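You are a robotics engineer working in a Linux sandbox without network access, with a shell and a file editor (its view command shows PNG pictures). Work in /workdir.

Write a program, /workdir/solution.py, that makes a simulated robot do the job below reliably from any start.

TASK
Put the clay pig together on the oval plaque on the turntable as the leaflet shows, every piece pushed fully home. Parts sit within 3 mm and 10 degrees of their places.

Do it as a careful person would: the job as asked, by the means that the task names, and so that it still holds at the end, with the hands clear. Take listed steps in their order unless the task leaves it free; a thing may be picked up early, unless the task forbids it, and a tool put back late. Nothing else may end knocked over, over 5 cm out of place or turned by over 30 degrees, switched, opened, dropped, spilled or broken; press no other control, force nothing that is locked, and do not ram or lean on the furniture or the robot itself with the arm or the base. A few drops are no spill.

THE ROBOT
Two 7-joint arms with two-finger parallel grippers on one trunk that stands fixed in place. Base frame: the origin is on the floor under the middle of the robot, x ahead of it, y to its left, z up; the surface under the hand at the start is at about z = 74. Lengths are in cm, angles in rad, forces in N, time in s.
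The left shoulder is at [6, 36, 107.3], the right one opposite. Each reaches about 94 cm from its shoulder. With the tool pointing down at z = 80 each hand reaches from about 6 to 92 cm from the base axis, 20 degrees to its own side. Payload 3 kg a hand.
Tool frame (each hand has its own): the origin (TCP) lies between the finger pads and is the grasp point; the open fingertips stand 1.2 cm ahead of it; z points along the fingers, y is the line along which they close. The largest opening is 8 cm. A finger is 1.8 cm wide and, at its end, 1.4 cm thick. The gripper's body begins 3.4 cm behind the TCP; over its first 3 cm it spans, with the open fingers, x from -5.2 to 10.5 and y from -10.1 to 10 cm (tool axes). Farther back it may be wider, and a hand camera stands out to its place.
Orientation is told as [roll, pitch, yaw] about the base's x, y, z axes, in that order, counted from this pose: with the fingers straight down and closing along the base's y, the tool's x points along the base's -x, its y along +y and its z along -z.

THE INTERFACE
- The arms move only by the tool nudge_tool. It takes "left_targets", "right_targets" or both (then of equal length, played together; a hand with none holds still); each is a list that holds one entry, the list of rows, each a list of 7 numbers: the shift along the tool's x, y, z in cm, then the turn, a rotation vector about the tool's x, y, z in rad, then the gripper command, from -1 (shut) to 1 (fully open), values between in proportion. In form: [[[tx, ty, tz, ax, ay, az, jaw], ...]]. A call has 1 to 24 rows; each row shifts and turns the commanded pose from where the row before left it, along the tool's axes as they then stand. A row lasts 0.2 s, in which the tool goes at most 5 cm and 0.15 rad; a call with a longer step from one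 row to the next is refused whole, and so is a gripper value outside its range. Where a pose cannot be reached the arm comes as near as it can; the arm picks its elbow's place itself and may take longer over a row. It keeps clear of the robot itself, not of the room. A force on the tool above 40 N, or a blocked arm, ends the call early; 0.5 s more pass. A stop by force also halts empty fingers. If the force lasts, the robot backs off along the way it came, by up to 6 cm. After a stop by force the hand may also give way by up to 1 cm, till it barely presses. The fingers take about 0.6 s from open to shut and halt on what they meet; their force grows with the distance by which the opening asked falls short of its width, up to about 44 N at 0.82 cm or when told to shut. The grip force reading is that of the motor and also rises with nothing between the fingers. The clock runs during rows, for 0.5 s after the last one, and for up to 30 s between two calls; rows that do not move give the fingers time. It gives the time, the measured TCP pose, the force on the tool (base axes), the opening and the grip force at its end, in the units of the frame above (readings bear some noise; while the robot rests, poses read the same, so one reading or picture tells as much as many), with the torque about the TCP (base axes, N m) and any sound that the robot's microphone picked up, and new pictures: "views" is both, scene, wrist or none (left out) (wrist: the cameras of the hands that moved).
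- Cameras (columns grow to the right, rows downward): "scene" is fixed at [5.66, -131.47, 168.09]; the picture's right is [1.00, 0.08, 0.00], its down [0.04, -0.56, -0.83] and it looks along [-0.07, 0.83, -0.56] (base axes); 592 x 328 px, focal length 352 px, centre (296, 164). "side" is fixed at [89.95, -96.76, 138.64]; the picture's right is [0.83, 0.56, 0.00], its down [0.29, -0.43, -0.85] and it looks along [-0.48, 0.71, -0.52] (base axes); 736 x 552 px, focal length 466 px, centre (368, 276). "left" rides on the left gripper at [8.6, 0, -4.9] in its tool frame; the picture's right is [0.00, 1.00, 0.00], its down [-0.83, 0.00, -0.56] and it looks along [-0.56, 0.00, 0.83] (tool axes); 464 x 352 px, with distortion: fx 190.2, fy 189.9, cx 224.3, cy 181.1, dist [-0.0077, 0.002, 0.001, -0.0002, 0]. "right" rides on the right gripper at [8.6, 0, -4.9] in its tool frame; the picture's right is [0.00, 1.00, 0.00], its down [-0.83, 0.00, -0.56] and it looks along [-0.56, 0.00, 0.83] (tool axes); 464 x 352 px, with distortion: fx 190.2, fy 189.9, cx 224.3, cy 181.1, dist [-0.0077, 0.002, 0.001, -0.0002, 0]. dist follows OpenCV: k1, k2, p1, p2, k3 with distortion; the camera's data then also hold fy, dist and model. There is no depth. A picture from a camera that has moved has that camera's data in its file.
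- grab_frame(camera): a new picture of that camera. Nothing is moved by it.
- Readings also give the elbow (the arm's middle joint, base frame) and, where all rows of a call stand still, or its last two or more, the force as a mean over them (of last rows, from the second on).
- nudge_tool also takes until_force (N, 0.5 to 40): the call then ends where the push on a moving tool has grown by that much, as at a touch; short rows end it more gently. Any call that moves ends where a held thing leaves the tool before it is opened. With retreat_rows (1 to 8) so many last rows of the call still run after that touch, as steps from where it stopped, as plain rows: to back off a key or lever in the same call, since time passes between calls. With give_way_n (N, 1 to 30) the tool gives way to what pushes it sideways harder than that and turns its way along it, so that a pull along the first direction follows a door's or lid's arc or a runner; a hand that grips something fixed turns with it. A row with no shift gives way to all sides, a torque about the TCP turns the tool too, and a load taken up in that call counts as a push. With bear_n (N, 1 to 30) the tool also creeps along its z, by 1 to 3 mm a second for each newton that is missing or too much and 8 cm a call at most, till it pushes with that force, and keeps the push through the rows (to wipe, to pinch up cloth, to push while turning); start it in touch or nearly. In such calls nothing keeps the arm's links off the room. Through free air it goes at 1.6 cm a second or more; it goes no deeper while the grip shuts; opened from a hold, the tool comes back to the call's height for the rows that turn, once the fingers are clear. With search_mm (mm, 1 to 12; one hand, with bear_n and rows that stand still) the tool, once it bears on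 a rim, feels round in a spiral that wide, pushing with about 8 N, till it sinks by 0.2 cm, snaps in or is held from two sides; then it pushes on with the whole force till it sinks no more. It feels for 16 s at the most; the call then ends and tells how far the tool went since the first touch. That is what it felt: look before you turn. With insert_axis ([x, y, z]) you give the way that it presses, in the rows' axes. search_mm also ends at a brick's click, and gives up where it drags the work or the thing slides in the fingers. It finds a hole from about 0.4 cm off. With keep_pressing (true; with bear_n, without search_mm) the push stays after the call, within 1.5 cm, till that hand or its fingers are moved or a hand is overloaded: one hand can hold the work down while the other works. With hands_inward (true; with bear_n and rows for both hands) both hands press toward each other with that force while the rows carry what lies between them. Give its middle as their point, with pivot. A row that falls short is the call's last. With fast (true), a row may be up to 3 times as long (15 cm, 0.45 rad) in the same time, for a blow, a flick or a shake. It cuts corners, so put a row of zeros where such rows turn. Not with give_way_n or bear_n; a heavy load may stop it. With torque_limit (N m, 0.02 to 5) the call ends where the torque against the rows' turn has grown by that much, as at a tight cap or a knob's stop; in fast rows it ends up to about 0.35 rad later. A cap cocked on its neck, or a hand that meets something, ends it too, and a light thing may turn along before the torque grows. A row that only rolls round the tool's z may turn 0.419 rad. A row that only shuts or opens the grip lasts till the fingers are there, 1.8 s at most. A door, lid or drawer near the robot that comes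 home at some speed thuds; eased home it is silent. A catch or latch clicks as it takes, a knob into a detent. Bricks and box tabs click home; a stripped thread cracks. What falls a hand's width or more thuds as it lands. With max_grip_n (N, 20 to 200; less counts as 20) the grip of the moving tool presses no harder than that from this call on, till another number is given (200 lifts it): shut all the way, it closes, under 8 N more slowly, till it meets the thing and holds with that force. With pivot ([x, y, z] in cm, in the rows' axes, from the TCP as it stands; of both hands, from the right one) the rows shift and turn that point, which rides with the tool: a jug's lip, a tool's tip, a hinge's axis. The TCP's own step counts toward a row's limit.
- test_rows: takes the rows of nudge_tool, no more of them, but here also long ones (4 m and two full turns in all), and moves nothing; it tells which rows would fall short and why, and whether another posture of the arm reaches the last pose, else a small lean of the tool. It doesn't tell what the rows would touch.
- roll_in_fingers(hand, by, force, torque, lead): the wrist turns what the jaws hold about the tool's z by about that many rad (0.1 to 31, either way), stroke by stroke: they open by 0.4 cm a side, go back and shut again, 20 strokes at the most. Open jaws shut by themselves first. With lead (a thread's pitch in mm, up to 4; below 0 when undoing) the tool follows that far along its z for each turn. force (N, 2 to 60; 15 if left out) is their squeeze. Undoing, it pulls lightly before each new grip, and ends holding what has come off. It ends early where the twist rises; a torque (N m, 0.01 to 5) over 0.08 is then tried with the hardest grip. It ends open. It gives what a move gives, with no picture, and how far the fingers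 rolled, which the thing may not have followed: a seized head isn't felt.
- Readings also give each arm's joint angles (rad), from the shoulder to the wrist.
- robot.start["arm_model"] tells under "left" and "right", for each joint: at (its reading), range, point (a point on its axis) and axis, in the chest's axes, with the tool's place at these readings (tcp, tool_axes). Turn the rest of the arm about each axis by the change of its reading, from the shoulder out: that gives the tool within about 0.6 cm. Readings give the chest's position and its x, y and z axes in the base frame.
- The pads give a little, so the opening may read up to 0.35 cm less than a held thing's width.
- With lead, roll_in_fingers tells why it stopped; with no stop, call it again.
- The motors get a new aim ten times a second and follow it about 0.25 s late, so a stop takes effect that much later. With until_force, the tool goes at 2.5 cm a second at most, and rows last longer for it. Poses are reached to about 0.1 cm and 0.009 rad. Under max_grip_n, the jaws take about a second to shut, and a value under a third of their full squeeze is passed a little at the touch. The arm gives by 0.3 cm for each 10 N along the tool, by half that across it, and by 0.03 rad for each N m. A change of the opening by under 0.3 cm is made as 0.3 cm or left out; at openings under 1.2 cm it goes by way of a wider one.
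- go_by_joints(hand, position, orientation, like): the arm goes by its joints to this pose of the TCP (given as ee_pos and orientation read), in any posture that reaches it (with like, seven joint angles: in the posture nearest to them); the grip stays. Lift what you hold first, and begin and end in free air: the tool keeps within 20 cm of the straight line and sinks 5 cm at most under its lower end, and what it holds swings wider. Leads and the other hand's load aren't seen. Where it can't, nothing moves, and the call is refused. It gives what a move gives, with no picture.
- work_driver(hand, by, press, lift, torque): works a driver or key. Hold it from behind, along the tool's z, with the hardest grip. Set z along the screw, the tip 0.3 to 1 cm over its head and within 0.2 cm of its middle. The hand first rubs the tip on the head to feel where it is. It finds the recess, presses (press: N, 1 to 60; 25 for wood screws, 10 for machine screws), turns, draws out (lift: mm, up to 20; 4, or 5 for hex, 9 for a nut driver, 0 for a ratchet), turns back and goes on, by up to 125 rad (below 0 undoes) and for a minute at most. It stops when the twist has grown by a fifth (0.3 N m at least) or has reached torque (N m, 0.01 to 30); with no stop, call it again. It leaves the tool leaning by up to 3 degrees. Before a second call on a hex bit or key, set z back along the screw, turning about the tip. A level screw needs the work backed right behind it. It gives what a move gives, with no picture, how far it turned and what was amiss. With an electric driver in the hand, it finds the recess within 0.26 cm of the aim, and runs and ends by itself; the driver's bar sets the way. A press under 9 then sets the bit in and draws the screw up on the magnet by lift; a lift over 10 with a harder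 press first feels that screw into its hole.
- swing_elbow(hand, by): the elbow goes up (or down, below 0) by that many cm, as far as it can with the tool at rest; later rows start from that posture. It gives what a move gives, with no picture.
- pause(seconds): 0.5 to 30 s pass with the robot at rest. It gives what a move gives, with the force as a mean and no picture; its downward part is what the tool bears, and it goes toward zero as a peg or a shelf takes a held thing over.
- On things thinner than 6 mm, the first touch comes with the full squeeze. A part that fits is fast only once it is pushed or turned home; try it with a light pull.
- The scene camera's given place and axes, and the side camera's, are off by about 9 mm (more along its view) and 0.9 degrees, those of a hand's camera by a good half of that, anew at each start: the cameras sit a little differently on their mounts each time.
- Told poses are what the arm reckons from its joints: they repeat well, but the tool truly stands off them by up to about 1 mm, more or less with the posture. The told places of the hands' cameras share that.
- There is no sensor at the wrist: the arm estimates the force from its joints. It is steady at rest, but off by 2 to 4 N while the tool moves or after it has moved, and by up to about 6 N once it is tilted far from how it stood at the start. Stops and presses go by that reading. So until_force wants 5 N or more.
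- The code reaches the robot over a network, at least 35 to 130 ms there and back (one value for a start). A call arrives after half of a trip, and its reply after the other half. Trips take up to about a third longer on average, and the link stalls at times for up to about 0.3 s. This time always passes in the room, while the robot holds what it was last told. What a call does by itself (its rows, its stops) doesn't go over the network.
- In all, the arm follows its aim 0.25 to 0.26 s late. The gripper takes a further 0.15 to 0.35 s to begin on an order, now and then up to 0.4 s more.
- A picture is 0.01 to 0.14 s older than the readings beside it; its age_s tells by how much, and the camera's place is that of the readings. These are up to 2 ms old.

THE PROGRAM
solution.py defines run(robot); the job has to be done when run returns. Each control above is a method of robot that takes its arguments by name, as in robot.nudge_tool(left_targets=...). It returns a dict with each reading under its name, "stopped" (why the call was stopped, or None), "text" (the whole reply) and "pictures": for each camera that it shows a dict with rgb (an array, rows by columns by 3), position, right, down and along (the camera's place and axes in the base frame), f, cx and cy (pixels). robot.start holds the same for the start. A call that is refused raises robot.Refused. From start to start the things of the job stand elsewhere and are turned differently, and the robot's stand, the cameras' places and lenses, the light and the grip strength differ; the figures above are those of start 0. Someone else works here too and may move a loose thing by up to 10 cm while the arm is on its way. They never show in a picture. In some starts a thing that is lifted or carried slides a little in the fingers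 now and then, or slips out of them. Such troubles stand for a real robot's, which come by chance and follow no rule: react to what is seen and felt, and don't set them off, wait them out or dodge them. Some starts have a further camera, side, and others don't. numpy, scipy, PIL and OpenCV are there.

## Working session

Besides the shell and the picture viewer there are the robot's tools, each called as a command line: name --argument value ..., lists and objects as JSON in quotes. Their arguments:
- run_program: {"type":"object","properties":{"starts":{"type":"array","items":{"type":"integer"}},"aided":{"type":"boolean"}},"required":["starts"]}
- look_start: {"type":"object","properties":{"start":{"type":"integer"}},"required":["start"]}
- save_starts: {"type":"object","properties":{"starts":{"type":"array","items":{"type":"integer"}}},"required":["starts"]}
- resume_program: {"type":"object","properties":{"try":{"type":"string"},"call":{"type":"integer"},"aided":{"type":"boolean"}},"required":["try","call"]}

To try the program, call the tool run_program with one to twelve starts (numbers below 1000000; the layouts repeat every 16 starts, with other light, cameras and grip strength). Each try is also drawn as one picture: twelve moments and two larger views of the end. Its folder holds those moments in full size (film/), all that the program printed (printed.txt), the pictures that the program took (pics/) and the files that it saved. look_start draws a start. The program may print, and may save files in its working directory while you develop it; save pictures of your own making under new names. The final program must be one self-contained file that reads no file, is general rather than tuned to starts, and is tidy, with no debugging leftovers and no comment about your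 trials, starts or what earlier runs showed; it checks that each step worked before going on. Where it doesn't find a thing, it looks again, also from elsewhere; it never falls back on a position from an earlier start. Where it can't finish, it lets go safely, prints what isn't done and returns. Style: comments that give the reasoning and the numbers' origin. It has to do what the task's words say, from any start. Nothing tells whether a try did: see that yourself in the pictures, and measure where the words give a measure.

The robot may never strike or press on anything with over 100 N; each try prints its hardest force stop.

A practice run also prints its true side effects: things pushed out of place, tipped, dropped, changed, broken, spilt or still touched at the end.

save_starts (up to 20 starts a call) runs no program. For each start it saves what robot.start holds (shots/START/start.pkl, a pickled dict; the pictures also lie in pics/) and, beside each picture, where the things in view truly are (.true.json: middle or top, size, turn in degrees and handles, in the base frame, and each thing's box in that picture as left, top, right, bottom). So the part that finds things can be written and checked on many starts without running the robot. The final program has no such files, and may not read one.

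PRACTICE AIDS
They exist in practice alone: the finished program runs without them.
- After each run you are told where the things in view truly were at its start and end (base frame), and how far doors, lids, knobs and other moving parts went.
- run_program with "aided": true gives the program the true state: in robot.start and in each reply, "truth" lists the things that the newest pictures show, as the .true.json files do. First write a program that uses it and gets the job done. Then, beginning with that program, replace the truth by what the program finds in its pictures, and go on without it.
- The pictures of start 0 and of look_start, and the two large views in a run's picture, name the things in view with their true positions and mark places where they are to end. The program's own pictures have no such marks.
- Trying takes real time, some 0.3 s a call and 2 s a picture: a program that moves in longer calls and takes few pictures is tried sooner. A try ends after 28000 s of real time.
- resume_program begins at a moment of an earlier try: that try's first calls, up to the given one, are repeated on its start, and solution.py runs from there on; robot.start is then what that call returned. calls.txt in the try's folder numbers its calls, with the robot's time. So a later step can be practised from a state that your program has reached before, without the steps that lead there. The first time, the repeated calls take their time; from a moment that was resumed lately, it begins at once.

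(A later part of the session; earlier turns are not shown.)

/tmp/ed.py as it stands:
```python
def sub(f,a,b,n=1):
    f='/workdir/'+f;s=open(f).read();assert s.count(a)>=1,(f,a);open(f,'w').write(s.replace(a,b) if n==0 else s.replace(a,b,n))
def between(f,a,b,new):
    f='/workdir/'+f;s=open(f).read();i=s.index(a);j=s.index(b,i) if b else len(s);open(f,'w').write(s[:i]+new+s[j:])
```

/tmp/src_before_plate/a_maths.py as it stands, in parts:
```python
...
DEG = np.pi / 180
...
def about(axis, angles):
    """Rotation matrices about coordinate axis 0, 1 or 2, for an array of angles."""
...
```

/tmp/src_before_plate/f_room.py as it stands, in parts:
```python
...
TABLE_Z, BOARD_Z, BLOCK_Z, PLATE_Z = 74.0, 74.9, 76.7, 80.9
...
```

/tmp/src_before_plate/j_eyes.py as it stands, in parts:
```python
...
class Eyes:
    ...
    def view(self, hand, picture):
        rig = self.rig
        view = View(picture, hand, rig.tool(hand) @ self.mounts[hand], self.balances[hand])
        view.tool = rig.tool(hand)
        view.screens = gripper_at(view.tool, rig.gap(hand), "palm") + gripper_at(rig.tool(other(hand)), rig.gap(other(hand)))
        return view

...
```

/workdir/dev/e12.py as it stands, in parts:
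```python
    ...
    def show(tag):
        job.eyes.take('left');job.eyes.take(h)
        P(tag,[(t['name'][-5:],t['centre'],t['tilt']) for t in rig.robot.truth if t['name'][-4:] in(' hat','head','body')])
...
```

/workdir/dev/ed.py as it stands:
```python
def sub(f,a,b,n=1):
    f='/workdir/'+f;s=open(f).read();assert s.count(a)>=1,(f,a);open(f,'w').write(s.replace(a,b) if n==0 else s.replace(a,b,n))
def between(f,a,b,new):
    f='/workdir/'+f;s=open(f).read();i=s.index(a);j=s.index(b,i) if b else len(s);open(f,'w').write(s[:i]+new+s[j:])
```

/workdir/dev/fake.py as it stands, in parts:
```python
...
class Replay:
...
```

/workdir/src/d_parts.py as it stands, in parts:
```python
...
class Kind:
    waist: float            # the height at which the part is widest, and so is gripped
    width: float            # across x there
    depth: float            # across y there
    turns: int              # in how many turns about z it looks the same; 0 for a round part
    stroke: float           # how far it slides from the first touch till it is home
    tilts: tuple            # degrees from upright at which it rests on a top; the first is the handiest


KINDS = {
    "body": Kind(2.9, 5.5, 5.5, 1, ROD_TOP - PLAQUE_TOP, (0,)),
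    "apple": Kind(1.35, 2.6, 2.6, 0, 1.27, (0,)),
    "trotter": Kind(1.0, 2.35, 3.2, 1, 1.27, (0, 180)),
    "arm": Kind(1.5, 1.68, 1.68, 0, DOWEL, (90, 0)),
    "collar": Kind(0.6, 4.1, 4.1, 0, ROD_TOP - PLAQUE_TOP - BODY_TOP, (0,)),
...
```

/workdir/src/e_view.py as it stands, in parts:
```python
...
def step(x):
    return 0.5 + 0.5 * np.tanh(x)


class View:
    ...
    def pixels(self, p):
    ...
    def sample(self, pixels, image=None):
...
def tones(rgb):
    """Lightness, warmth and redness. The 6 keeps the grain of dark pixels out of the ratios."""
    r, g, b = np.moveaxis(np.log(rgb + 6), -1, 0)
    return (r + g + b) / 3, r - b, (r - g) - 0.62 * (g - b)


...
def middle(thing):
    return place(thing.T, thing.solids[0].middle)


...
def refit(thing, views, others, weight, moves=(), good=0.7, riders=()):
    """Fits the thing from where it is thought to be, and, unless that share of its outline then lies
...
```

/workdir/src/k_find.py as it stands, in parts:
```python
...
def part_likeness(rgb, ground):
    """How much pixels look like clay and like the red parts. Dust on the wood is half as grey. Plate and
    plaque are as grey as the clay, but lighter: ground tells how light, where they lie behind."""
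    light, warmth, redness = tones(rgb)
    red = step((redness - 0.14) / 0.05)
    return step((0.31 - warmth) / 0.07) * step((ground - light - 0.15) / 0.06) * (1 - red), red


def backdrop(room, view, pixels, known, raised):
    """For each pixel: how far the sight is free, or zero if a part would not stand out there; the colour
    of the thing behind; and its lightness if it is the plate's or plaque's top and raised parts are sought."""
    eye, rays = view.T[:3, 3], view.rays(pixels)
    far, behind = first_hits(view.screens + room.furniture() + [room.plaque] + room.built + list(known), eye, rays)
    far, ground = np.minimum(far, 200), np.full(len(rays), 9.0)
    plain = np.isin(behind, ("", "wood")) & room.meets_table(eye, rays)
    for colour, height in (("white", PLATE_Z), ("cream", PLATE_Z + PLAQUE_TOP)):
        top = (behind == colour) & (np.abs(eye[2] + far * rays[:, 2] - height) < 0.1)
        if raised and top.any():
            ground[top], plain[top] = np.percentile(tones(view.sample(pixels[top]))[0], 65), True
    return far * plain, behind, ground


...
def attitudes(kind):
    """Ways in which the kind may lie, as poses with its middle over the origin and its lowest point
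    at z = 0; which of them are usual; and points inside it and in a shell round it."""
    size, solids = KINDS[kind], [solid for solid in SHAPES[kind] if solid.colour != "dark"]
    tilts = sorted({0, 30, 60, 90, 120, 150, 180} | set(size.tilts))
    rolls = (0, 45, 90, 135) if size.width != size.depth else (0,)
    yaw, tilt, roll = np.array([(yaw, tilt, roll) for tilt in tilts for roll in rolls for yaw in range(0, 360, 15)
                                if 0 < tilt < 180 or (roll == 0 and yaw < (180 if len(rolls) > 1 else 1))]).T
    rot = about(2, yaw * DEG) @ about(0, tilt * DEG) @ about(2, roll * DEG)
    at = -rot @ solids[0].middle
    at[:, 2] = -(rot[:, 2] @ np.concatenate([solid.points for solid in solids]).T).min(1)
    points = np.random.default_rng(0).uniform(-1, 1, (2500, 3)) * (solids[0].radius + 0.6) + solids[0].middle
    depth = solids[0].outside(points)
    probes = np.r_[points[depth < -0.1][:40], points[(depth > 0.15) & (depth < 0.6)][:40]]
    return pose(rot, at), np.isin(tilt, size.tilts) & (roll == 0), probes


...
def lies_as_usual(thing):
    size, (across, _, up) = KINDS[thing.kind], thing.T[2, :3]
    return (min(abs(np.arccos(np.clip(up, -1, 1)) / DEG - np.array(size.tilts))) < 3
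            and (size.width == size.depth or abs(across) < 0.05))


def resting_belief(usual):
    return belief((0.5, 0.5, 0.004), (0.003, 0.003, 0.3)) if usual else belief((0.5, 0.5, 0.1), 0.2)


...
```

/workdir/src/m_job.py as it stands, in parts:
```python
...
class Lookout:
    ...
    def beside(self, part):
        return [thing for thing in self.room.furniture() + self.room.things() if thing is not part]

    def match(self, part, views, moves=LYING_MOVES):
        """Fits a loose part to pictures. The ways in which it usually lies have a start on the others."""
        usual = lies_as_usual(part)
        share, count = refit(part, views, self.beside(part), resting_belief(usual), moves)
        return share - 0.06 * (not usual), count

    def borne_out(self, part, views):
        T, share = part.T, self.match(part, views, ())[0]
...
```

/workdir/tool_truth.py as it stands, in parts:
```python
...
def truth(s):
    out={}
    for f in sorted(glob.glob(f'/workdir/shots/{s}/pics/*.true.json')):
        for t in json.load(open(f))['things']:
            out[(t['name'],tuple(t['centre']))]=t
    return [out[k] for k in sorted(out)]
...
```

View /workdir/v/a.png

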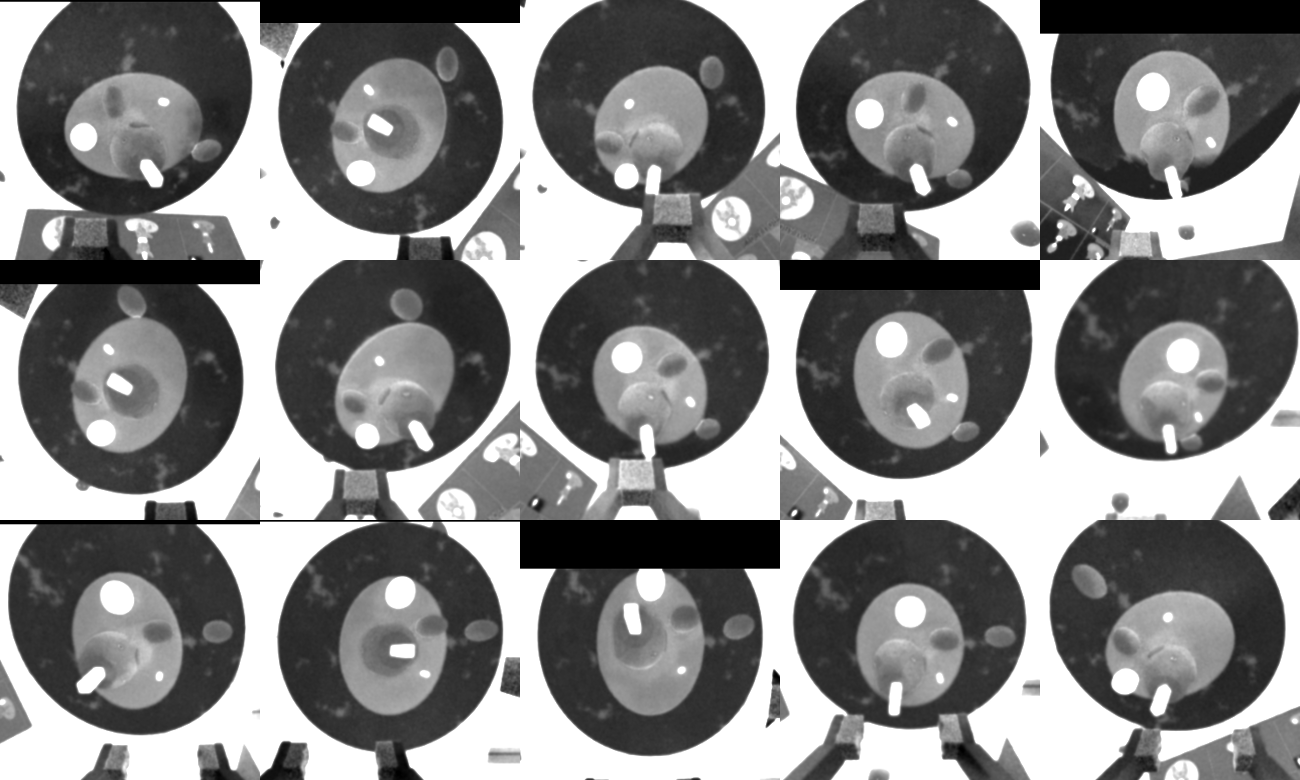

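```bash
cd /workdir && export OPENBLAS_NUM_THREADS=1 && cat > /tmp/e.py <<'EOF'
exec(open('/workdir/dev/ed.py').read())
f='src/k_find.py'
sub(f,'''    plaque are as grey as the clay, but lighter: ground tells how light, where they lie behind."""
    light, warmth, redness = tones(rgb)
    red = step((redness - 0.14) / 0.05)
    return step((0.31 - warmth) / 0.07) * step((ground - light - 0.15) / 0.06) * (1 - red), red
''','''    plaque are nearly as grey as the clay, the one 0.05 cooler and the other 0.05 warmer: ground tells their
    warmth, where they lie behind."""
    _, warmth, redness = tones(rgb)
    red = step((redness - 0.14) / 0.05)
    return step((0.31 - warmth) / 0.07) * step((np.abs(warmth - ground) - 0.027) / 0.012) * (1 - red), red
''')
sub(f,"and its lightness if it is","and its warmth if it is")
sub(f,"np.percentile(tones(view.sample(pixels[top]))[0], 65), True","np.median(tones(view.sample(pixels[top]))[1]), True")
EOF
python3 /tmp/e.py; python3 dev/t_plate.py 021_start5 021_start8 021_start9
```

```text
021_start5 103 115 5 missing ['apple'] true [('apple', array([65.3 , -0.4 , 82.15]))]
    cand apple [65.25 -0.4  82.15] 5.2 q0.94 share 0.87 265 tilt 0
  -> [('apple', array([65.25, -0.4 , 82.15]))] 0.7s
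021_start5 383 394 5 missing ['trotter'] true [('trotter', array([67.3 , -0.5 , 81.95])), ('trotter', array([ 61.6 , -12.6 ,  83.35]))]
    cand trotter [67.27 -0.52 82.  ] 4.7 q0.83 share 0.46 187 tilt 0
    cand trotter [67.01 -1.6  83.32] 1.8 q0.32 share 0.18 216 tilt 0
  -> [('trotter', array([67.27, -0.52, 82.  ]))] 3.2s
021_start5 454 468 5 missing ['trotter'] true [('trotter', array([67.3 , -0.5 , 81.95])), ('trotter', array([ 61.6 , -12.6 ,  83.35]))]
    cand trotter [67.29 -0.58 82.  ] 5.3 q0.84 share 0.46 238 tilt 0
  -> [('trotter', array([67.29, -0.58, 82.  ]))] 7.5s
021_start5 537 547 5 missing ['trotter'] true [('trotter', array([67.3 , -0.5 , 81.95])), ('trotter', array([ 61.6 , -12.6 ,  83.35]))]
    cand trotter [67.27 -0.52 82.  ] 5.4 q0.84 share 0.49 159 tilt 0
  -> [('trotter', array([67.27, -0.52, 82.  ]))] 4.9s
021_start8 124 137 5 missing ['apple'] true [('apple', array([51.8 , -8.1 , 82.15]))]
    cand apple [51.82 -8.08 82.15] 4.9 q0.84 share 0.88 238 tilt 0
    cand apple [52.4  -7.97 83.06] 2.4 q0.49 share 0.55 240 tilt 77
  -> [('apple', array([51.82, -8.08, 82.15]))] 1.4s
021_start8 247 259 5 missing ['trotter'] true [('trotter', array([56.1 , -1.8 , 81.95])), ('trotter', array([ 56.6 , -12.6 ,  83.35]))]
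    cand trotter [56.07 -1.76 82.  ] 5.4 q0.82 share 0.42 186 tilt 0
  -> [('trotter', array([56.07, -1.76, 82.  ]))] 5.4s
021_start8 322 341 5 missing ['trotter'] true [('trotter', array([56.1 , -1.8 , 81.95])), ('trotter', array([ 56.6 , -12.6 ,  83.35]))]
    cand trotter [56.08 -1.76 82.  ] 5.2 q0.85 share 0.40 192 tilt 0
  -> [('trotter', array([56.08, -1.76, 82.  ]))] 5.1s
021_start8 385 395 5 missing ['trotter'] true [('trotter', array([56.1 , -1.8 , 81.95])), ('trotter', array([ 56.6 , -12.6 ,  83.35]))]
    cand trotter [56.03 -1.76 82.  ] 3.7 q0.58 share 0.20 176 tilt 180
    cand trotter [56.74 -2.87 83.73] 1.5 q0.34 share 0.15 175 tilt 70
  -> [('trotter', array([56.03, -1.76, 82.  ]))] 4.5s
021_start9 110 122 5 missing ['apple'] true [('apple', array([ 53.7 , -16.7 ,  82.15]))]
    cand apple [ 53.7  -16.67  82.15] 5.4 q0.93 share 0.90 254 tilt 0
    cand apple [ 54.24 -15.8   83.7 ] 1.5 q0.31 share 0.28 260 tilt 70
  -> [('apple', array([ 53.7 , -16.67,  82.15]))] 1.1s
021_start9 261 273 5 missing ['trotter'] true [('trotter', array([ 49.9 , -12.3 ,  81.95])), ('trotter', array([ 56.4 , -12.6 ,  83.35]))]
    cand trotter [ 49.92 -12.33  82.  ] 5.4 q0.89 share 0.47 253 tilt 0
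  -> [('trotter', array([ 49.92, -12.33,  82.  ]))] 2.9s
021_start9 353 364 5 missing ['trotter'] true [('trotter', array([ 49.9 , -12.3 ,  81.95])), ('trotter', array([ 56.4 , -12.6 ,  83.35]))]
    cand trotter [ 50.01 -12.39  82.  ] 4.9 q0.79 share 0.52 241 tilt 0
    cand trotter [ 49.92 -12.34  82.  ] 5.3 q0.87 share 0.52 241 tilt 0
  -> [('trotter', array([ 49.92, -12.34,  82.  ]))] 3.9s
021_start9 434 444 5 missing ['trotter'] true [('trotter', array([ 49.9 , -12.3 ,  81.95])), ('trotter', array([ 56.4 , -12.6 ,  83.35]))]
    cand trotter [ 49.94 -12.36  82.  ] 5.3 q0.86 share 0.48 188 tilt 0
  -> [('trotter', array([ 49.94, -12.36,  82.  ]))] 4.1s
```

```bash
cd /workdir && cat src/h_plan.py
```

```text
# ----------------------------------------------------------------------------------------------
# Choosing grips
# ----------------------------------------------------------------------------------------------
PAD_MIDDLE = 0.35           # along the tool's z: a pad runs from 0.5 cm behind the TCP to the tip
SLACKS = (1.6, 0.7)         # how much wider than a part the fingers open: with room, and without
PUSH_OPENING = 5.0          # two fingers that far apart push the plate without spinning it
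PUSH_PLAY = 0.6             # between them and its rim as they come down
STAND_OFF = 2.0             # from a seat's entry to the first touch
LET_GO = 0.8                # and how much wider to let go of it


@dataclass
class Reach:
    """A tool pose, the pose from which a straight move leads there, and the posture at that one."""
    T: np.ndarray
    entry: np.ndarray
    q: np.ndarray
    opening: float
    run: np.ndarray         # the postures on the way in
    cost: float


def grip_styles(upright, contacts, leans):
    """Grips from tool axes [azimuth] and the points midway between the two contacts. A style is a
    lean about the closing line and the spot on the pads that meets the contacts. Returns the tool's
    poses [style, azimuth] and a cost to each style that grows as the spot nears the pad's edge."""
    spots = [(0, PAD_MIDDLE), (0, 0.62), (0, 0.8), (0.3, 0.62), (-0.3, 0.62), (0.52, 0.82), (-0.52, 0.82)]
    lean, u, w = np.array([(a * DEG, *spot) for a in leans for spot in spots]).T
    rot = upright @ about(1, lean)[:, None]
    tools = pose(rot, contacts - (rot @ np.c_[u, 0 * u, w][:, None, :, None])[..., 0])
    edge = np.minimum(0.9 - np.abs(u), 1.2 - w)
    return tools, (4 * (0.85 - edge) + 0.5 * np.abs(lean) + np.abs(u))[:, None]


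def square_grips(kind):
    """Grips for fitting a part, in its own frame: the fingers close across its axis, at its waist.
    Returns the tool's poses [style, azimuth], the width at each azimuth and the costs."""
    size = KINDS[kind]
    azimuths = np.arange(0, 360, 10 if size.width == size.depth else 90) * DEG      # an oval only square
    leans = np.arange(-60, 61, 7.5) if size.width > 5 else np.arange(-172.5, 181, 7.5)
    tools, cost = grip_styles(about(2, azimuths + np.pi / 2) @ TOOL_DOWN, size.waist * EZ, leans)
    if size.stroke == DOWEL:        # 4.5 mm farther out it holds less well, but the fingers clear the pig better
        tools, cost = np.r_[tools, shifted(tools, 0.45 * EZ)], np.r_[cost, cost + 2]
    widths = np.hypot(size.width * np.cos(azimuths), size.depth * np.sin(azimuths))
    return tools, widths, cost + (widths > size.width + 0.1) * 2.0


def carrying_grips(part):
    """Grips that only have to carry a part, in the base frame: any two opposite spots of its clay, or
    of the whole of it, will do if the line between them is within the pads' friction (25 degrees)."""
    azimuth, slope = grid(np.arange(0, 360, 10), [0, -20, 20]).T * DEG
    upright = np.tile(about(2, azimuth + np.arctan2(part.T[1, 2], part.T[0, 2])) @ about(0, slope) @ TOOL_DOWN, (2, 1, 1))
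    closing, ends = upright[:, :, 1], []
    whole = place(part.T, np.concatenate([solid.points for solid in part.solids]))
    for sign in (1, -1):
        along = sign * closing @ whole.T
        along[:len(slope), len(part.solids[0].points):] = -np.inf
        weights = np.exp((along - along.max(1, keepdims=True)) / 0.02)
        ends.append(weights @ whole / weights.sum(1, keepdims=True))
    skew = angle_between(ends[0] - ends[1], closing)
    keep = skew < 25 * DEG
    keep[len(slope):] &= np.linalg.norm(np.subtract(*np.split(ends[0] - ends[1], 2)), axis=1) > 0.1
    first, second = ends[0][keep], ends[1][keep]
    tools, cost = grip_styles(upright[keep], (first + second) / 2, np.arange(-45, 46, 9))
    widths = np.ceil(np.sum((first - second) * closing[keep], 1) * 10) / 10
    # Taken end to end, a part tends to swing round till it lies across the fingers.
    cost = cost + 12 * skew[keep] + 3 * np.abs(np.tile(slope, 2)[keep]) + 2.5 * (widths - widths.min())
    for end in (first, second):
        x, _, z = np.moveaxis((inverse(tools) @ np.c_[end, np.ones(len(end))][..., None])[..., :3, 0], -1, 0)
        cost[(np.abs(x) > 0.8) | (z > 1.05) | (z < -0.4)] = np.inf
    for column, width in enumerate(widths):         # nor may the dowel be in the fingers' way
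        cost[clearance_to(part, tools[:, column], width + 0.3) < 0, column] = np.inf
    return tools, widths, cost


def tightness(clearance):
    """The cost of passing that near to something."""
    return np.where(clearance > 0.05, 4 * np.exp(-np.maximum(clearance, 0) / 0.35), np.inf)


def clearances(room, tools, gaps, but=()):
    """Room.clearance for a table of poses with an opening to each column."""
    out = np.zeros(tools.shape[:2])
    for gap in np.unique(gaps.round(2)):
        columns = gaps.round(2) == gap
        some = tools[:, columns].reshape(-1, 4, 4)
        rough = room.distance(place(some, gripper_skin(gap)[::23])).min(1)
        rough[rough > 0] = room.clearance(some[rough > 0], gap, but, floor=0)
        out[:, columns] = rough.reshape(len(tools), -1)
    return out


def posture_costs(arm, tools, wanted):
    """How awkward the best posture is for each of the wanted poses; infinite for the rest."""
    out = np.full(wanted.shape, np.inf)
    for index in zip(*np.nonzero(wanted)):
        q = arm.postures(tools[index], 40)
        if len(q):
            out[index] = arm.awkwardness(q).min()
    return out


def find_reach(rig, hand, T, ways, opening, but=()):
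    """The best way in to the pose T, of the given shifts from it; None if none is free."""
    arm, shares = rig.arms[hand], np.array([1, 0.7, 0.4, 0.2, 0])[:, None]
    lines = [pose(T[:3, :3], T[:3, 3] + shares * by) for by in ways]
    room = np.array([rig.room.clearance(line, opening, but) for line in lines])
    costs = tightness(room).mean(1) + tightness(room[:, 0] - 0.6)
    for i in np.argsort(costs)[:np.isfinite(costs).sum()]:
        choice = rig.postures(hand, lines[i][0])
        for q in choice[::max(1, len(choice) // 8)][:5]:
            run = arm.follow(q, lines[i])
            if run is not None and rig.arm_clearance(hand, run).min() > 0:
                return Reach(T, lines[i][0], q, opening, run, costs[i] + arm.awkwardness(run).max())
    return None


def ways_from_table(T):
    """Up, back along the fingers, between these two, or along the pads."""
    back, along = -T[:3, 2], T[:3, 0]
    return [5.5 * unit(by) for by in (EZ, back, EZ + back, back + 0.5 * along, back - 0.5 * along) if unit(by)[2] > 0.4]


def pick_costs(room, part, tools, widths):
    """For a table of grips on a part that lies in the room: their costs, and how wide to open."""
    by_slack = np.array([tightness(clearances(room, tools, widths + slack, [part])) + 0.8 * i
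                         for i, slack in enumerate(SLACKS)])
    # As they close, the fingers must not catch on the edge of the board or the block, which are loose.
    for column, width in enumerate(widths):
        tips = gripper_skin(width)[:2 * len(FINGER_SKIN)]
        by_slack[:, room.distance(place(tools[:, column], tips[tips[:, 2] > 0])).min(1) < 0.05, column] = np.inf
    return by_slack.min(0), np.minimum(widths + np.take(SLACKS, by_slack.argmin(0)), WIDEST)


@dataclass
class Plan:
    hand: str
    part: Thing
    pick: Reach
    seat: Reach
    width: float
    cost: float


def plan_move(rig, part, goal, hands=HANDS):
    """The cheapest way to pick the part up and set it down at the goal with one grip, or None."""
    size, room = KINDS[part.kind], rig.room
    grips, widths, grip_cost = square_grips(part.kind)
    picks, seats = part.T @ grips, goal @ grips
    seat_cost = tightness(clearances(room, seats, widths + LET_GO, [part]))
    pick_cost, openings = pick_costs(room, part, picks, widths)
    pick_cost += grip_cost
    # From one azimuth at the pick, the part's symmetry leads to these at the seat.
    count = len(widths)
    offsets = np.arange(0, count, count // (size.turns or count))
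    partners = (np.arange(count)[:, None] + offsets) % count
    seat_wanted = np.isfinite(seat_cost) & np.isfinite(pick_cost)[:, partners].any(2)
    pick_wanted = np.isfinite(pick_cost) & np.isfinite(seat_cost)[:, partners].any(2)
    options = []
    for hand in hands:
        first = pick_cost + posture_costs(rig.arms[hand], picks, pick_wanted)
        second = seat_cost + posture_costs(rig.arms[hand], seats, seat_wanted)
        total = first[:, :, None] + second[:, partners]
        options += [(total[s, a, k], hand, s, a, partners[a, k]) for s, a, k in np.argwhere(np.isfinite(total))]
    best, picked, seated = None, {}, {}
    for rough, hand, s, a, b in sorted(options):
        if best is not None and (rough > best.cost or len(picked) + len(seated) > 40):
            break
        if (hand, s, a) not in picked:
            picked[hand, s, a] = find_reach(rig, hand, picks[s, a], ways_from_table(picks[s, a]), openings[s, a], [part])
        if picked[hand, s, a] and (hand, s, b) not in seated:
            seated[hand, s, b] = find_reach(rig, hand, seats[s, b], [(size.stroke + STAND_OFF) * goal[:3, 2]],
                                            widths[b] + LET_GO, [part])
        pick, seat = picked[hand, s, a], seated.get((hand, s, b))
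        if pick and seat:
            cost = max(rough, pick.cost + seat.cost + pick_cost[s, a] + seat_cost[s, b])
            if best is None or cost < best.cost:
                best = Plan(hand, part, pick, seat, widths[a], cost)
    return best


def plan_seat(rig, hand, goal):
    """The best way to the goal for the part that the hand holds, as it now lies in the fingers."""
    load, opening = rig.load[hand], rig.gap(hand) + LET_GO
    size, ways = KINDS[load.kind], []
    tools = (goal @ pose(about(2, np.linspace(0, 2 * np.pi, size.turns or 36, endpoint=False))) @ inverse(load.T))[None]
    costs = tightness(clearances(rig.room, tools, np.full(tools.shape[1], opening)))
    costs = (costs + posture_costs(rig.arms[hand], tools, np.isfinite(costs)) + 0.3 * turn_between(tools, rig.tool(hand)))[0]
    for i in np.argsort(costs)[:np.isfinite(costs).sum()]:
        reach = find_reach(rig, hand, tools[0, i], [(size.stroke + STAND_OFF) * goal[:3, 2]], opening)
        ways += [(reach.cost + costs[i], reach)] if reach else []
        if len(ways) > 3:
            break
    return min(ways, key=lambda way: way[0])[1] if ways else None


def plan_twist(rig, part, angle):
    """A grip on a seated part from which the hand can turn it by that angle about its axis, or None.
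    The plan's second reach is where the turn ends."""
    grips, widths, costs = square_grips(part.kind)
    tools = part.T @ pose(about(2, np.linspace(0, angle, 4)))[:, None, None] @ grips
    for stage in tools:
        costs = costs + tightness(clearances(rig.room, stage, widths + LET_GO, [part])) / 2
    options = []
    for hand in HANDS:
        total = costs + posture_costs(rig.arms[hand], tools[0], np.isfinite(costs))
        options += [(total[s, a], hand, s, a) for s, a in np.argwhere(np.isfinite(total))]
    for cost, hand, s, a in sorted(options)[:30]:
        reaches = [find_reach(rig, hand, T, [(DOWEL + STAND_OFF) * part.T[:3, 2]], widths[a] + LET_GO, [part])
                   for T in tools[[0, -1], s, a]]
        run = rig.arms[hand].follow(reaches[0].run[-1], tools[:, s, a]) if all(reaches) else None
        if run is not None and rig.arm_clearance(hand, run).min() > 0:
            return Plan(hand, part, *reaches, widths[a], cost)
    return None


def unhandiness(kind, rot):
    """How far parts with these axes are from lying in the handiest way; an ear also has to lie flat."""
    size = KINDS[kind]
    off = np.abs(np.arccos(np.clip(rot[..., 2, 2], -1, 1)) - size.tilts[0] * DEG)
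    return off + (size.width > size.depth) * np.abs(np.arcsin(np.clip(rot[..., 2, 0], -1, 1)))


def free_spots(room, part):
    """Level places on the table, the board or the block with room all round, and their costs."""
    spots = grid(np.arange(TABLE_FRONT + 9, TABLE_BACK - 9, 2.0), np.arange(TABLE_END + 9, 44, 2.0), [0])
    spots[:, :2] += room.centre
    spots[:, 2] = room.floor(spots)
    spots = spots[(room.floor(spots, 4) == room.floor(spots, -4)) & (room.distance(spots + 6 * EZ) > 4.5)]
    gaps = [room.beyond_plate(spots - share * room.way_back()) - 2 for share in (0, 0.5, 1)]
    gaps += [np.linalg.norm(spots - middle(thing), axis=1) - thing.solids[0].radius
             for thing in room.loose if thing is not part]
    gap = np.min(gaps, 0) - part.solids[0].radius
    costs = 6 * np.exp(-gap / 3) + np.linalg.norm(spots - middle(part), axis=1) / 15
    costs += 1.5 * (spots[:, 2] == BLOCK_Z) * (KINDS[part.kind].stroke == DOWEL)    # a dowel does not show on the block
    return spots[gap > 2], costs[gap > 2]


def settled(room, kind, T):
    """A part that is let go in the pose T, once it has tipped into its handiest way of lying."""
    level, centre = unit(np.cross(EZ, T[:3, 2]) + 1e-6 * EX), SHAPES[kind][0].middle
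    rot = turn(level * (KINDS[kind].tilts[0] * DEG - angle_between(T[:3, 2], EZ))) @ T[:3, :3]
    if KINDS[kind].width > KINDS[kind].depth:
        rot = frame_from(rot[:, 2], rot[:, 0] * (1, 1, 0))
    part = thing_at(kind, pose(rot, place(T, centre) - rot @ centre))
    part.T[2, 3] += room.floor(middle(part)) - place(part.T, skin(part))[:, 2].min()
    return part


def find_rest(rig, hand, part, held, rot, opening, goal=None):
    """A way to put down the part, which has the pose held in the tool's frame, on a free spot, with
    the tool's axes rot but turned about the vertical; if it can be, so that it can go on to the goal."""
    room = rig.room
    spots, costs = free_spots(room, part)
    spots, costs = spots[np.argsort(costs)[:60:3]], np.sort(costs)[:60:3]
    rots = about(2, np.arange(0, 360, 30) * DEG) @ rot
    points = place(pose(rots) @ held, skin(part))
    lowest = np.minimum(points[..., 2].min(1), (gripper_skin(opening) @ rot[2]).min() - 0.12)
    tools = pose(rots, spots[:, None] - np.c_[points.mean(1)[:, :2], lowest])
    costs = costs[:, None] + tightness(clearances(room, tools, np.full(len(rots), opening), [part]))
    costs += posture_costs(rig.arms[hand], tools, np.isfinite(costs))
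    first, lies = None, part.T
    for i in np.argsort(costs.min(0))[:np.isfinite(costs).any(0).sum()] if len(spots) else ():
        reach = find_reach(rig, hand, tools[costs[:, i].argmin(), i], [5 * EZ], opening, [part])
        if reach and goal is not None and unhandiness(part.kind, rot @ held[:3, :3]) < 40 * DEG:
            part.T = settled(room, part.kind, reach.T @ held).T
            first, reach, part.T = first or reach, plan_move(rig, part, goal) and reach, lies
        if reach:
            return reach
    return first


def tippings(kind, tools, held, opening):
    """For grips on a part, which has the poses held in the tools' frames: the tools' axes after the
    turn about the closing line that best lays it on a top, and how unhandy it then is."""
    leans = np.arange(-99, 100, 4.5) * DEG
    rot = tools[:, None, :3, :3] @ about(1, leans)
    points = np.concatenate([solid.points for solid in SHAPES[kind]])[::3]
    lowest = (rot[..., 2, :] @ np.swapaxes(place(held, points), 1, 2)).min(-1)
    drop = lowest - (rot[..., 2, :] @ gripper_skin(opening).T).min(-1) + 0.12      # where the hand lands first
    cost = unhandiness(kind, rot @ held[:, None, :3, :3]) + 0.05 * np.abs(leans) + (drop > 0) * (1.5 + 5 * drop)
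    return rot[np.arange(len(rot)), cost.argmin(1)], cost.min(1)


def plan_shift(rig, part, goal=None):
    """A way to move the part to a free spot, turned as far toward its handiest way of lying as the
    hand can turn without touching the top; None if there is none."""
    tools, widths, grip_cost = carrying_grips(part)
    costs, openings = pick_costs(rig.room, part, tools, widths)
    options = np.argwhere(np.isfinite(costs + grip_cost))
    costs, helds = (costs + grip_cost)[tuple(options.T)], inverse(tools[tuple(options.T)]) @ part.T
    rots = np.zeros((len(options), 3, 3))
    for some in np.array_split(np.arange(len(options)), len(options) // 100 + 1) if len(options) else ():
        rots[some], unhandy = tippings(part.kind, tools[tuple(options[some].T)], helds[some], widths.max() + LET_GO)
        costs[some] += 12 * unhandy
    hands = sorted(HANDS, key=lambda hand: np.linalg.norm(rig.arms[hand].shoulder - middle(part)))
    tries = 0
    for i in np.argsort(costs)[:min(600, np.isfinite(costs).sum())]:
        s, a = options[i]
        for hand in hands:
            if tries < 6 and len(rig.postures(hand, tools[s, a])):
                pick = find_reach(rig, hand, tools[s, a], ways_from_table(tools[s, a]), openings[s, a], [part])
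                rest = pick and find_rest(rig, hand, part, helds[i], rots[i], widths[a] + LET_GO, goal)
                tries += bool(pick)
                if rest:
                    return Plan(hand, part, pick, rest, widths[a], costs[i])
    return None


def plan_push(rig, by):
    """A push on the plate's rim that slides the turntable by that much: the hand and its reach.
    None if there is none, or if something stands in the turntable's way."""
    room, pushes, steps = rig.room, [], np.linspace(0.25, 1, 4)[:, None] * by
    points = np.concatenate([place(thing.T, skin(thing)) for thing in room.loose + [room.block]])
    under = (PLATE_RADIUS - FOOT_RADIUS) * (points[:, 2] < PLATE_Z - PLATE_THICKNESS - 0.3)
    if (room.beyond_plate(points - steps[:, None]) + under).min() < 1:
        return None
    for hand, half_turn, lean in itertools.product(HANDS, (0, np.pi), (0, -13, 13, -26, 26)):
        rot = about(2, np.arctan2(by[1], by[0])) @ about(1, lean * DEG) @ about(2, half_turn) @ TOOL_DOWN
        line = pose(rot, room.turntable.T[:3, 3] - 0.4 * EZ - np.arange(14, 19, 0.1)[:, None] * unit(by))
        T = line[np.argmax(room.clearance(line, PUSH_OPENING) > PUSH_PLAY - 0.2)]
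        reach, tools = find_reach(rig, hand, T, [4 * EZ], PUSH_OPENING), pose(rot, T[:3, 3] + steps)
        run = reach and rig.arms[hand].follow(reach.run[-1], tools)
        gaps = []
        for tool, q, part_way in zip(tools, run, steps) if run is not None else ():
            room.slide_turntable(part_way)
            gaps += [room.clearance(tool[None], PUSH_OPENING)[0], rig.arm_clearance(hand, q[None])[0]]
            room.slide_turntable(-part_way)
        if gaps and min(gaps) > 0.2:
            pushes.append((reach.cost + abs(lean) / 15, hand, reach))
    return min(pushes, key=lambda push: push[0])[1:] if pushes else None


def plan_slide(rig, part):
    """The plate overhangs the board, and the palm cannot get down beside it. This finds a short slide of
    the turntable that frees the part, leaves its foot on the board and can be undone."""
    room, options = rig.room, []
    slides = grid([-7.5, -4, 0, 4, 7.5], [-14, -10, -7, -4, 0, 4, 7, 10, 14], [0]) + room.way_back()
    for by in sorted(slides, key=np.linalg.norm):
        length = np.linalg.norm(by)
        if options and length > options[0][2] + 3:
            break
        if length < 2 or by @ (middle(part) - room.turntable.T[:3, 3]) > 0 or not plan_push(rig, by):
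            continue
        room.slide_turntable(by)
        loose, room.loose = room.loose, [part]
        plan = plan_shift(rig, part)
        room.loose = [thing for thing in loose if thing is not part]
        if plan and (np.linalg.norm(room.way_back()) < 2 or plan_push(rig, room.way_back())):
            options.append((plan.cost + 2 * plan.pick.cost + length / 2, by, length))
        room.loose = loose
        room.slide_turntable(-by)
    return min(options, key=lambda option: option[0])[1] if options else None
```

```bash
cd /workdir && export OPENBLAS_NUM_THREADS=1 && cat > /tmp/s.py <<'EOF'
exec(open('/workdir/dev/env.py').read())
sys.path.insert(0,'/workdir');from tool_truth import truth
for s in range(16):
    print(s,[(t['yaw'],t['tilt'],t['centre'][2]) for t in truth(s) if 'trotter' in t['name']])
C=collections.Counter()
for run in sorted(glob.glob('/workdir/runs/0[12]*')):
    try: rp=Replay(run.split('/')[-1])
    except Exception as e: continue
    seen=set()
    for c in rp.calls:
        for t in c[2].get('truth') or []:
            if 'trotter' in t['name'] and t['tilt']>20 and round(t['centre'][2],1) in (76.1,76.0,76.2,75.2,75.3,75.1,82.1,82.0,77.9,77.8): seen.add((t['tilt'],t['centre'][2]))
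    C.update(seen)
print(sorted(C.items()))
EOF
python3 /tmp/s.py; cat dev/t_survey.py
```

```text
0 [(61.0, 0, 75.9), (-107.0, 0, 75.9)]
1 [(-150.0, 148, 75.1), (-37.0, 0, 75.9)]
2 [(-65.0, 0, 75.9), (-1.0, 180, 75.0)]
3 [(-24.0, 0, 75.9), (115.0, 90, 75.2)]
4 [(-116.0, 0, 75.9), (-169.0, 0, 75.9)]
5 [(105.0, 0, 75.9), (-151.0, 0, 75.9)]
6 [(-55.0, 0, 75.9), (-37.0, 0, 75.9)]
7 [(84.0, 0, 75.9), (-126.0, 0, 75.9)]
8 [(37.0, 0, 75.9), (108.0, 0, 75.9)]
9 [(96.0, 31, 75.6), (-107.0, 0, 75.9)]
10 [(-161.0, 0, 75.9), (-127.0, 0, 75.9)]
11 [(94.0, 0, 75.9), (147.0, 0, 75.9)]
12 [(-7.0, 0, 75.9), (150.0, 0, 75.9)]
13 [(83.0, 0, 75.9), (40.0, 0, 75.9)]
14 [(144.0, 0, 75.9), (49.0, 0, 75.9)]
15 [(-147.0, 0, 75.9), (101.0, 0, 75.9)]
[((28, 76.2), 1), ((66, 76.2), 1), ((71, 76.2), 2), ((72, 76.2), 1), ((90, 75.2), 4), ((90, 76.1), 5), ((90, 82.1), 2), ((99, 76.0), 1), ((100, 75.2), 1), ((109, 82.0), 1), ((113, 76.0), 1), ((113, 76.1), 1), ((113, 82.0), 1), ((148, 75.1), 4), ((148, 75.2), 4), ((148, 76.0), 2), ((148, 76.1), 2), ((148, 82.0), 1), ((150, 75.2), 1), ((162, 75.2), 1), ((178, 75.1), 2), ((179, 75.1), 1), ((180, 75.1), 2)]
# recognition on the first survey of recorded runs, against the start's true parts
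import os
src=open('/workdir/dev/env.py').read()
exec(src.replace('/workdir/src/',os.environ.get('SRC','/workdir/src/')))
tot=0
for pat in sys.argv[1:]:
  for d in sorted(glob.glob(f'/workdir/runs/{pat}')):
    run=d.split('/')[-1];s=int(run.split('start')[1]);upto=states(run)[0][0]+1 if os.path.exists(d+'/states.pkl') else 10**9
    so=sys.stdout;sys.stdout=open('/dev/null','w');job,V=tape_job(run,upto);sys.stdout=so;c=time.process_time()
    job.find_parts(V);T=true_room(s).loose;bad=[]
    for t in T:
        m=[p for p in job.room.loose if p.kind==t.kind and np.linalg.norm(middle(p)-middle(t))<.8]
        a=np.degrees(angle_between(m[0].T[:3,2],t.T[:3,2])) if m else None
        if a is None or (a>25 and not(t.kind=='collar' and a>155)): bad.append(f"{t.kind}:{'miss' if a is None else round(a)}")
    tot+=len(bad);print(run[:3]+run[9:],f'{time.process_time()-c:.0f}s',len(job.room.loose),*bad,end=' | ')
print('BAD',tot)
```

```bash
cd /workdir && export OPENBLAS_NUM_THREADS=1 && cat > /tmp/e.py <<'EOF'
exec(open('/workdir/dev/ed.py').read())
f='src/k_find.py'
sub(f,"rot = about(2, yaw * DEG) @ about(0, tilt * DEG) @ about(2, roll * DEG)","rot = about(2, yaw * DEG) @ about(size.long_axis, tilt * DEG) @ about(2, roll * DEG)")
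sub(f,'''    size, (across, _, up) = KINDS[thing.kind], thing.T[2, :3]
    return (min(abs(np.arccos(np.clip(up, -1, 1)) / DEG - np.array(size.tilts))) < 3
            and (size.width == size.depth or abs(across) < 0.05))
''','''    size, up = KINDS[thing.kind], thing.T[2, :3]
    return (min(abs(np.arccos(np.clip(up[2], -1, 1)) / DEG - np.array(size.tilts))) < 3
            and (size.width == size.depth or abs(up[size.long_axis]) < 0.05))
''')
f='src/d_parts.py'
sub(f,'''the first is the handiest

''','''the first is the handiest

    @property
    def long_axis(self):
        """x or y: the one that stays level when the part lies on its side."""
        return int(self.depth > self.width)

''')
sub(f,"1, 1.27, (0, 180)),","1, 1.27, (0, 90, 180)),")
f='src/m_job.py'
sub(f,'''        """Fits a loose part to pictures. The ways in which it usually lies have a start on the others."""
        usual = lies_as_usual(part)
        share, count = refit(part, views, self.beside(part), resting_belief(usual), moves)
        return share - 0.06 * (not usual), count
''','''        """Fits a loose part to pictures. The ways in which it usually lies have a start on the others.
        On the pale plate, the lit third of a clay part's outline does not show."""
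        usual, pale = lies_as_usual(part), middle(part)[2] > PLATE_Z and part.solids[0].colour == "clay"
        share, count = refit(part, views, self.beside(part), resting_belief(usual), moves)
        return share * (1.5 if pale else 1) - 0.06 * (not usual), count
''')
EOF
python3 /tmp/e.py; python3 dev/t_survey.py '018*' '021*' ; SRC=/workdir/bak/src_021/ python3 dev/t_survey.py '018*' '021*'
```

```text
0180 15s 13 ear:139 | 0181 16s 13 trotter:61 | 0182 14s 13 | 0183 13s 13 | 0184 16s 13 snout:90 | 0187 15s 13 ear:156 trotter:90 | 0215 15s 13 ear:131 ear:163 | 0218 18s 13 ear:miss ear:117 tail:miss | 0219 17s 13 ear:127 trotter:100 trotter:90 | BAD 13
0180 16s 13 ear:139 | 0181 16s 13 trotter:57 | 0182 16s 13 | 0183 15s 13 trotter:73 | 0184 19s 13 snout:90 | 0187 15s 13 ear:156 | 0215 15s 13 ear:131 ear:163 | 0218 19s 13 ear:miss ear:117 tail:miss | 0219 23s 13 ear:127 trotter:94 trotter:77 | BAD 13
```

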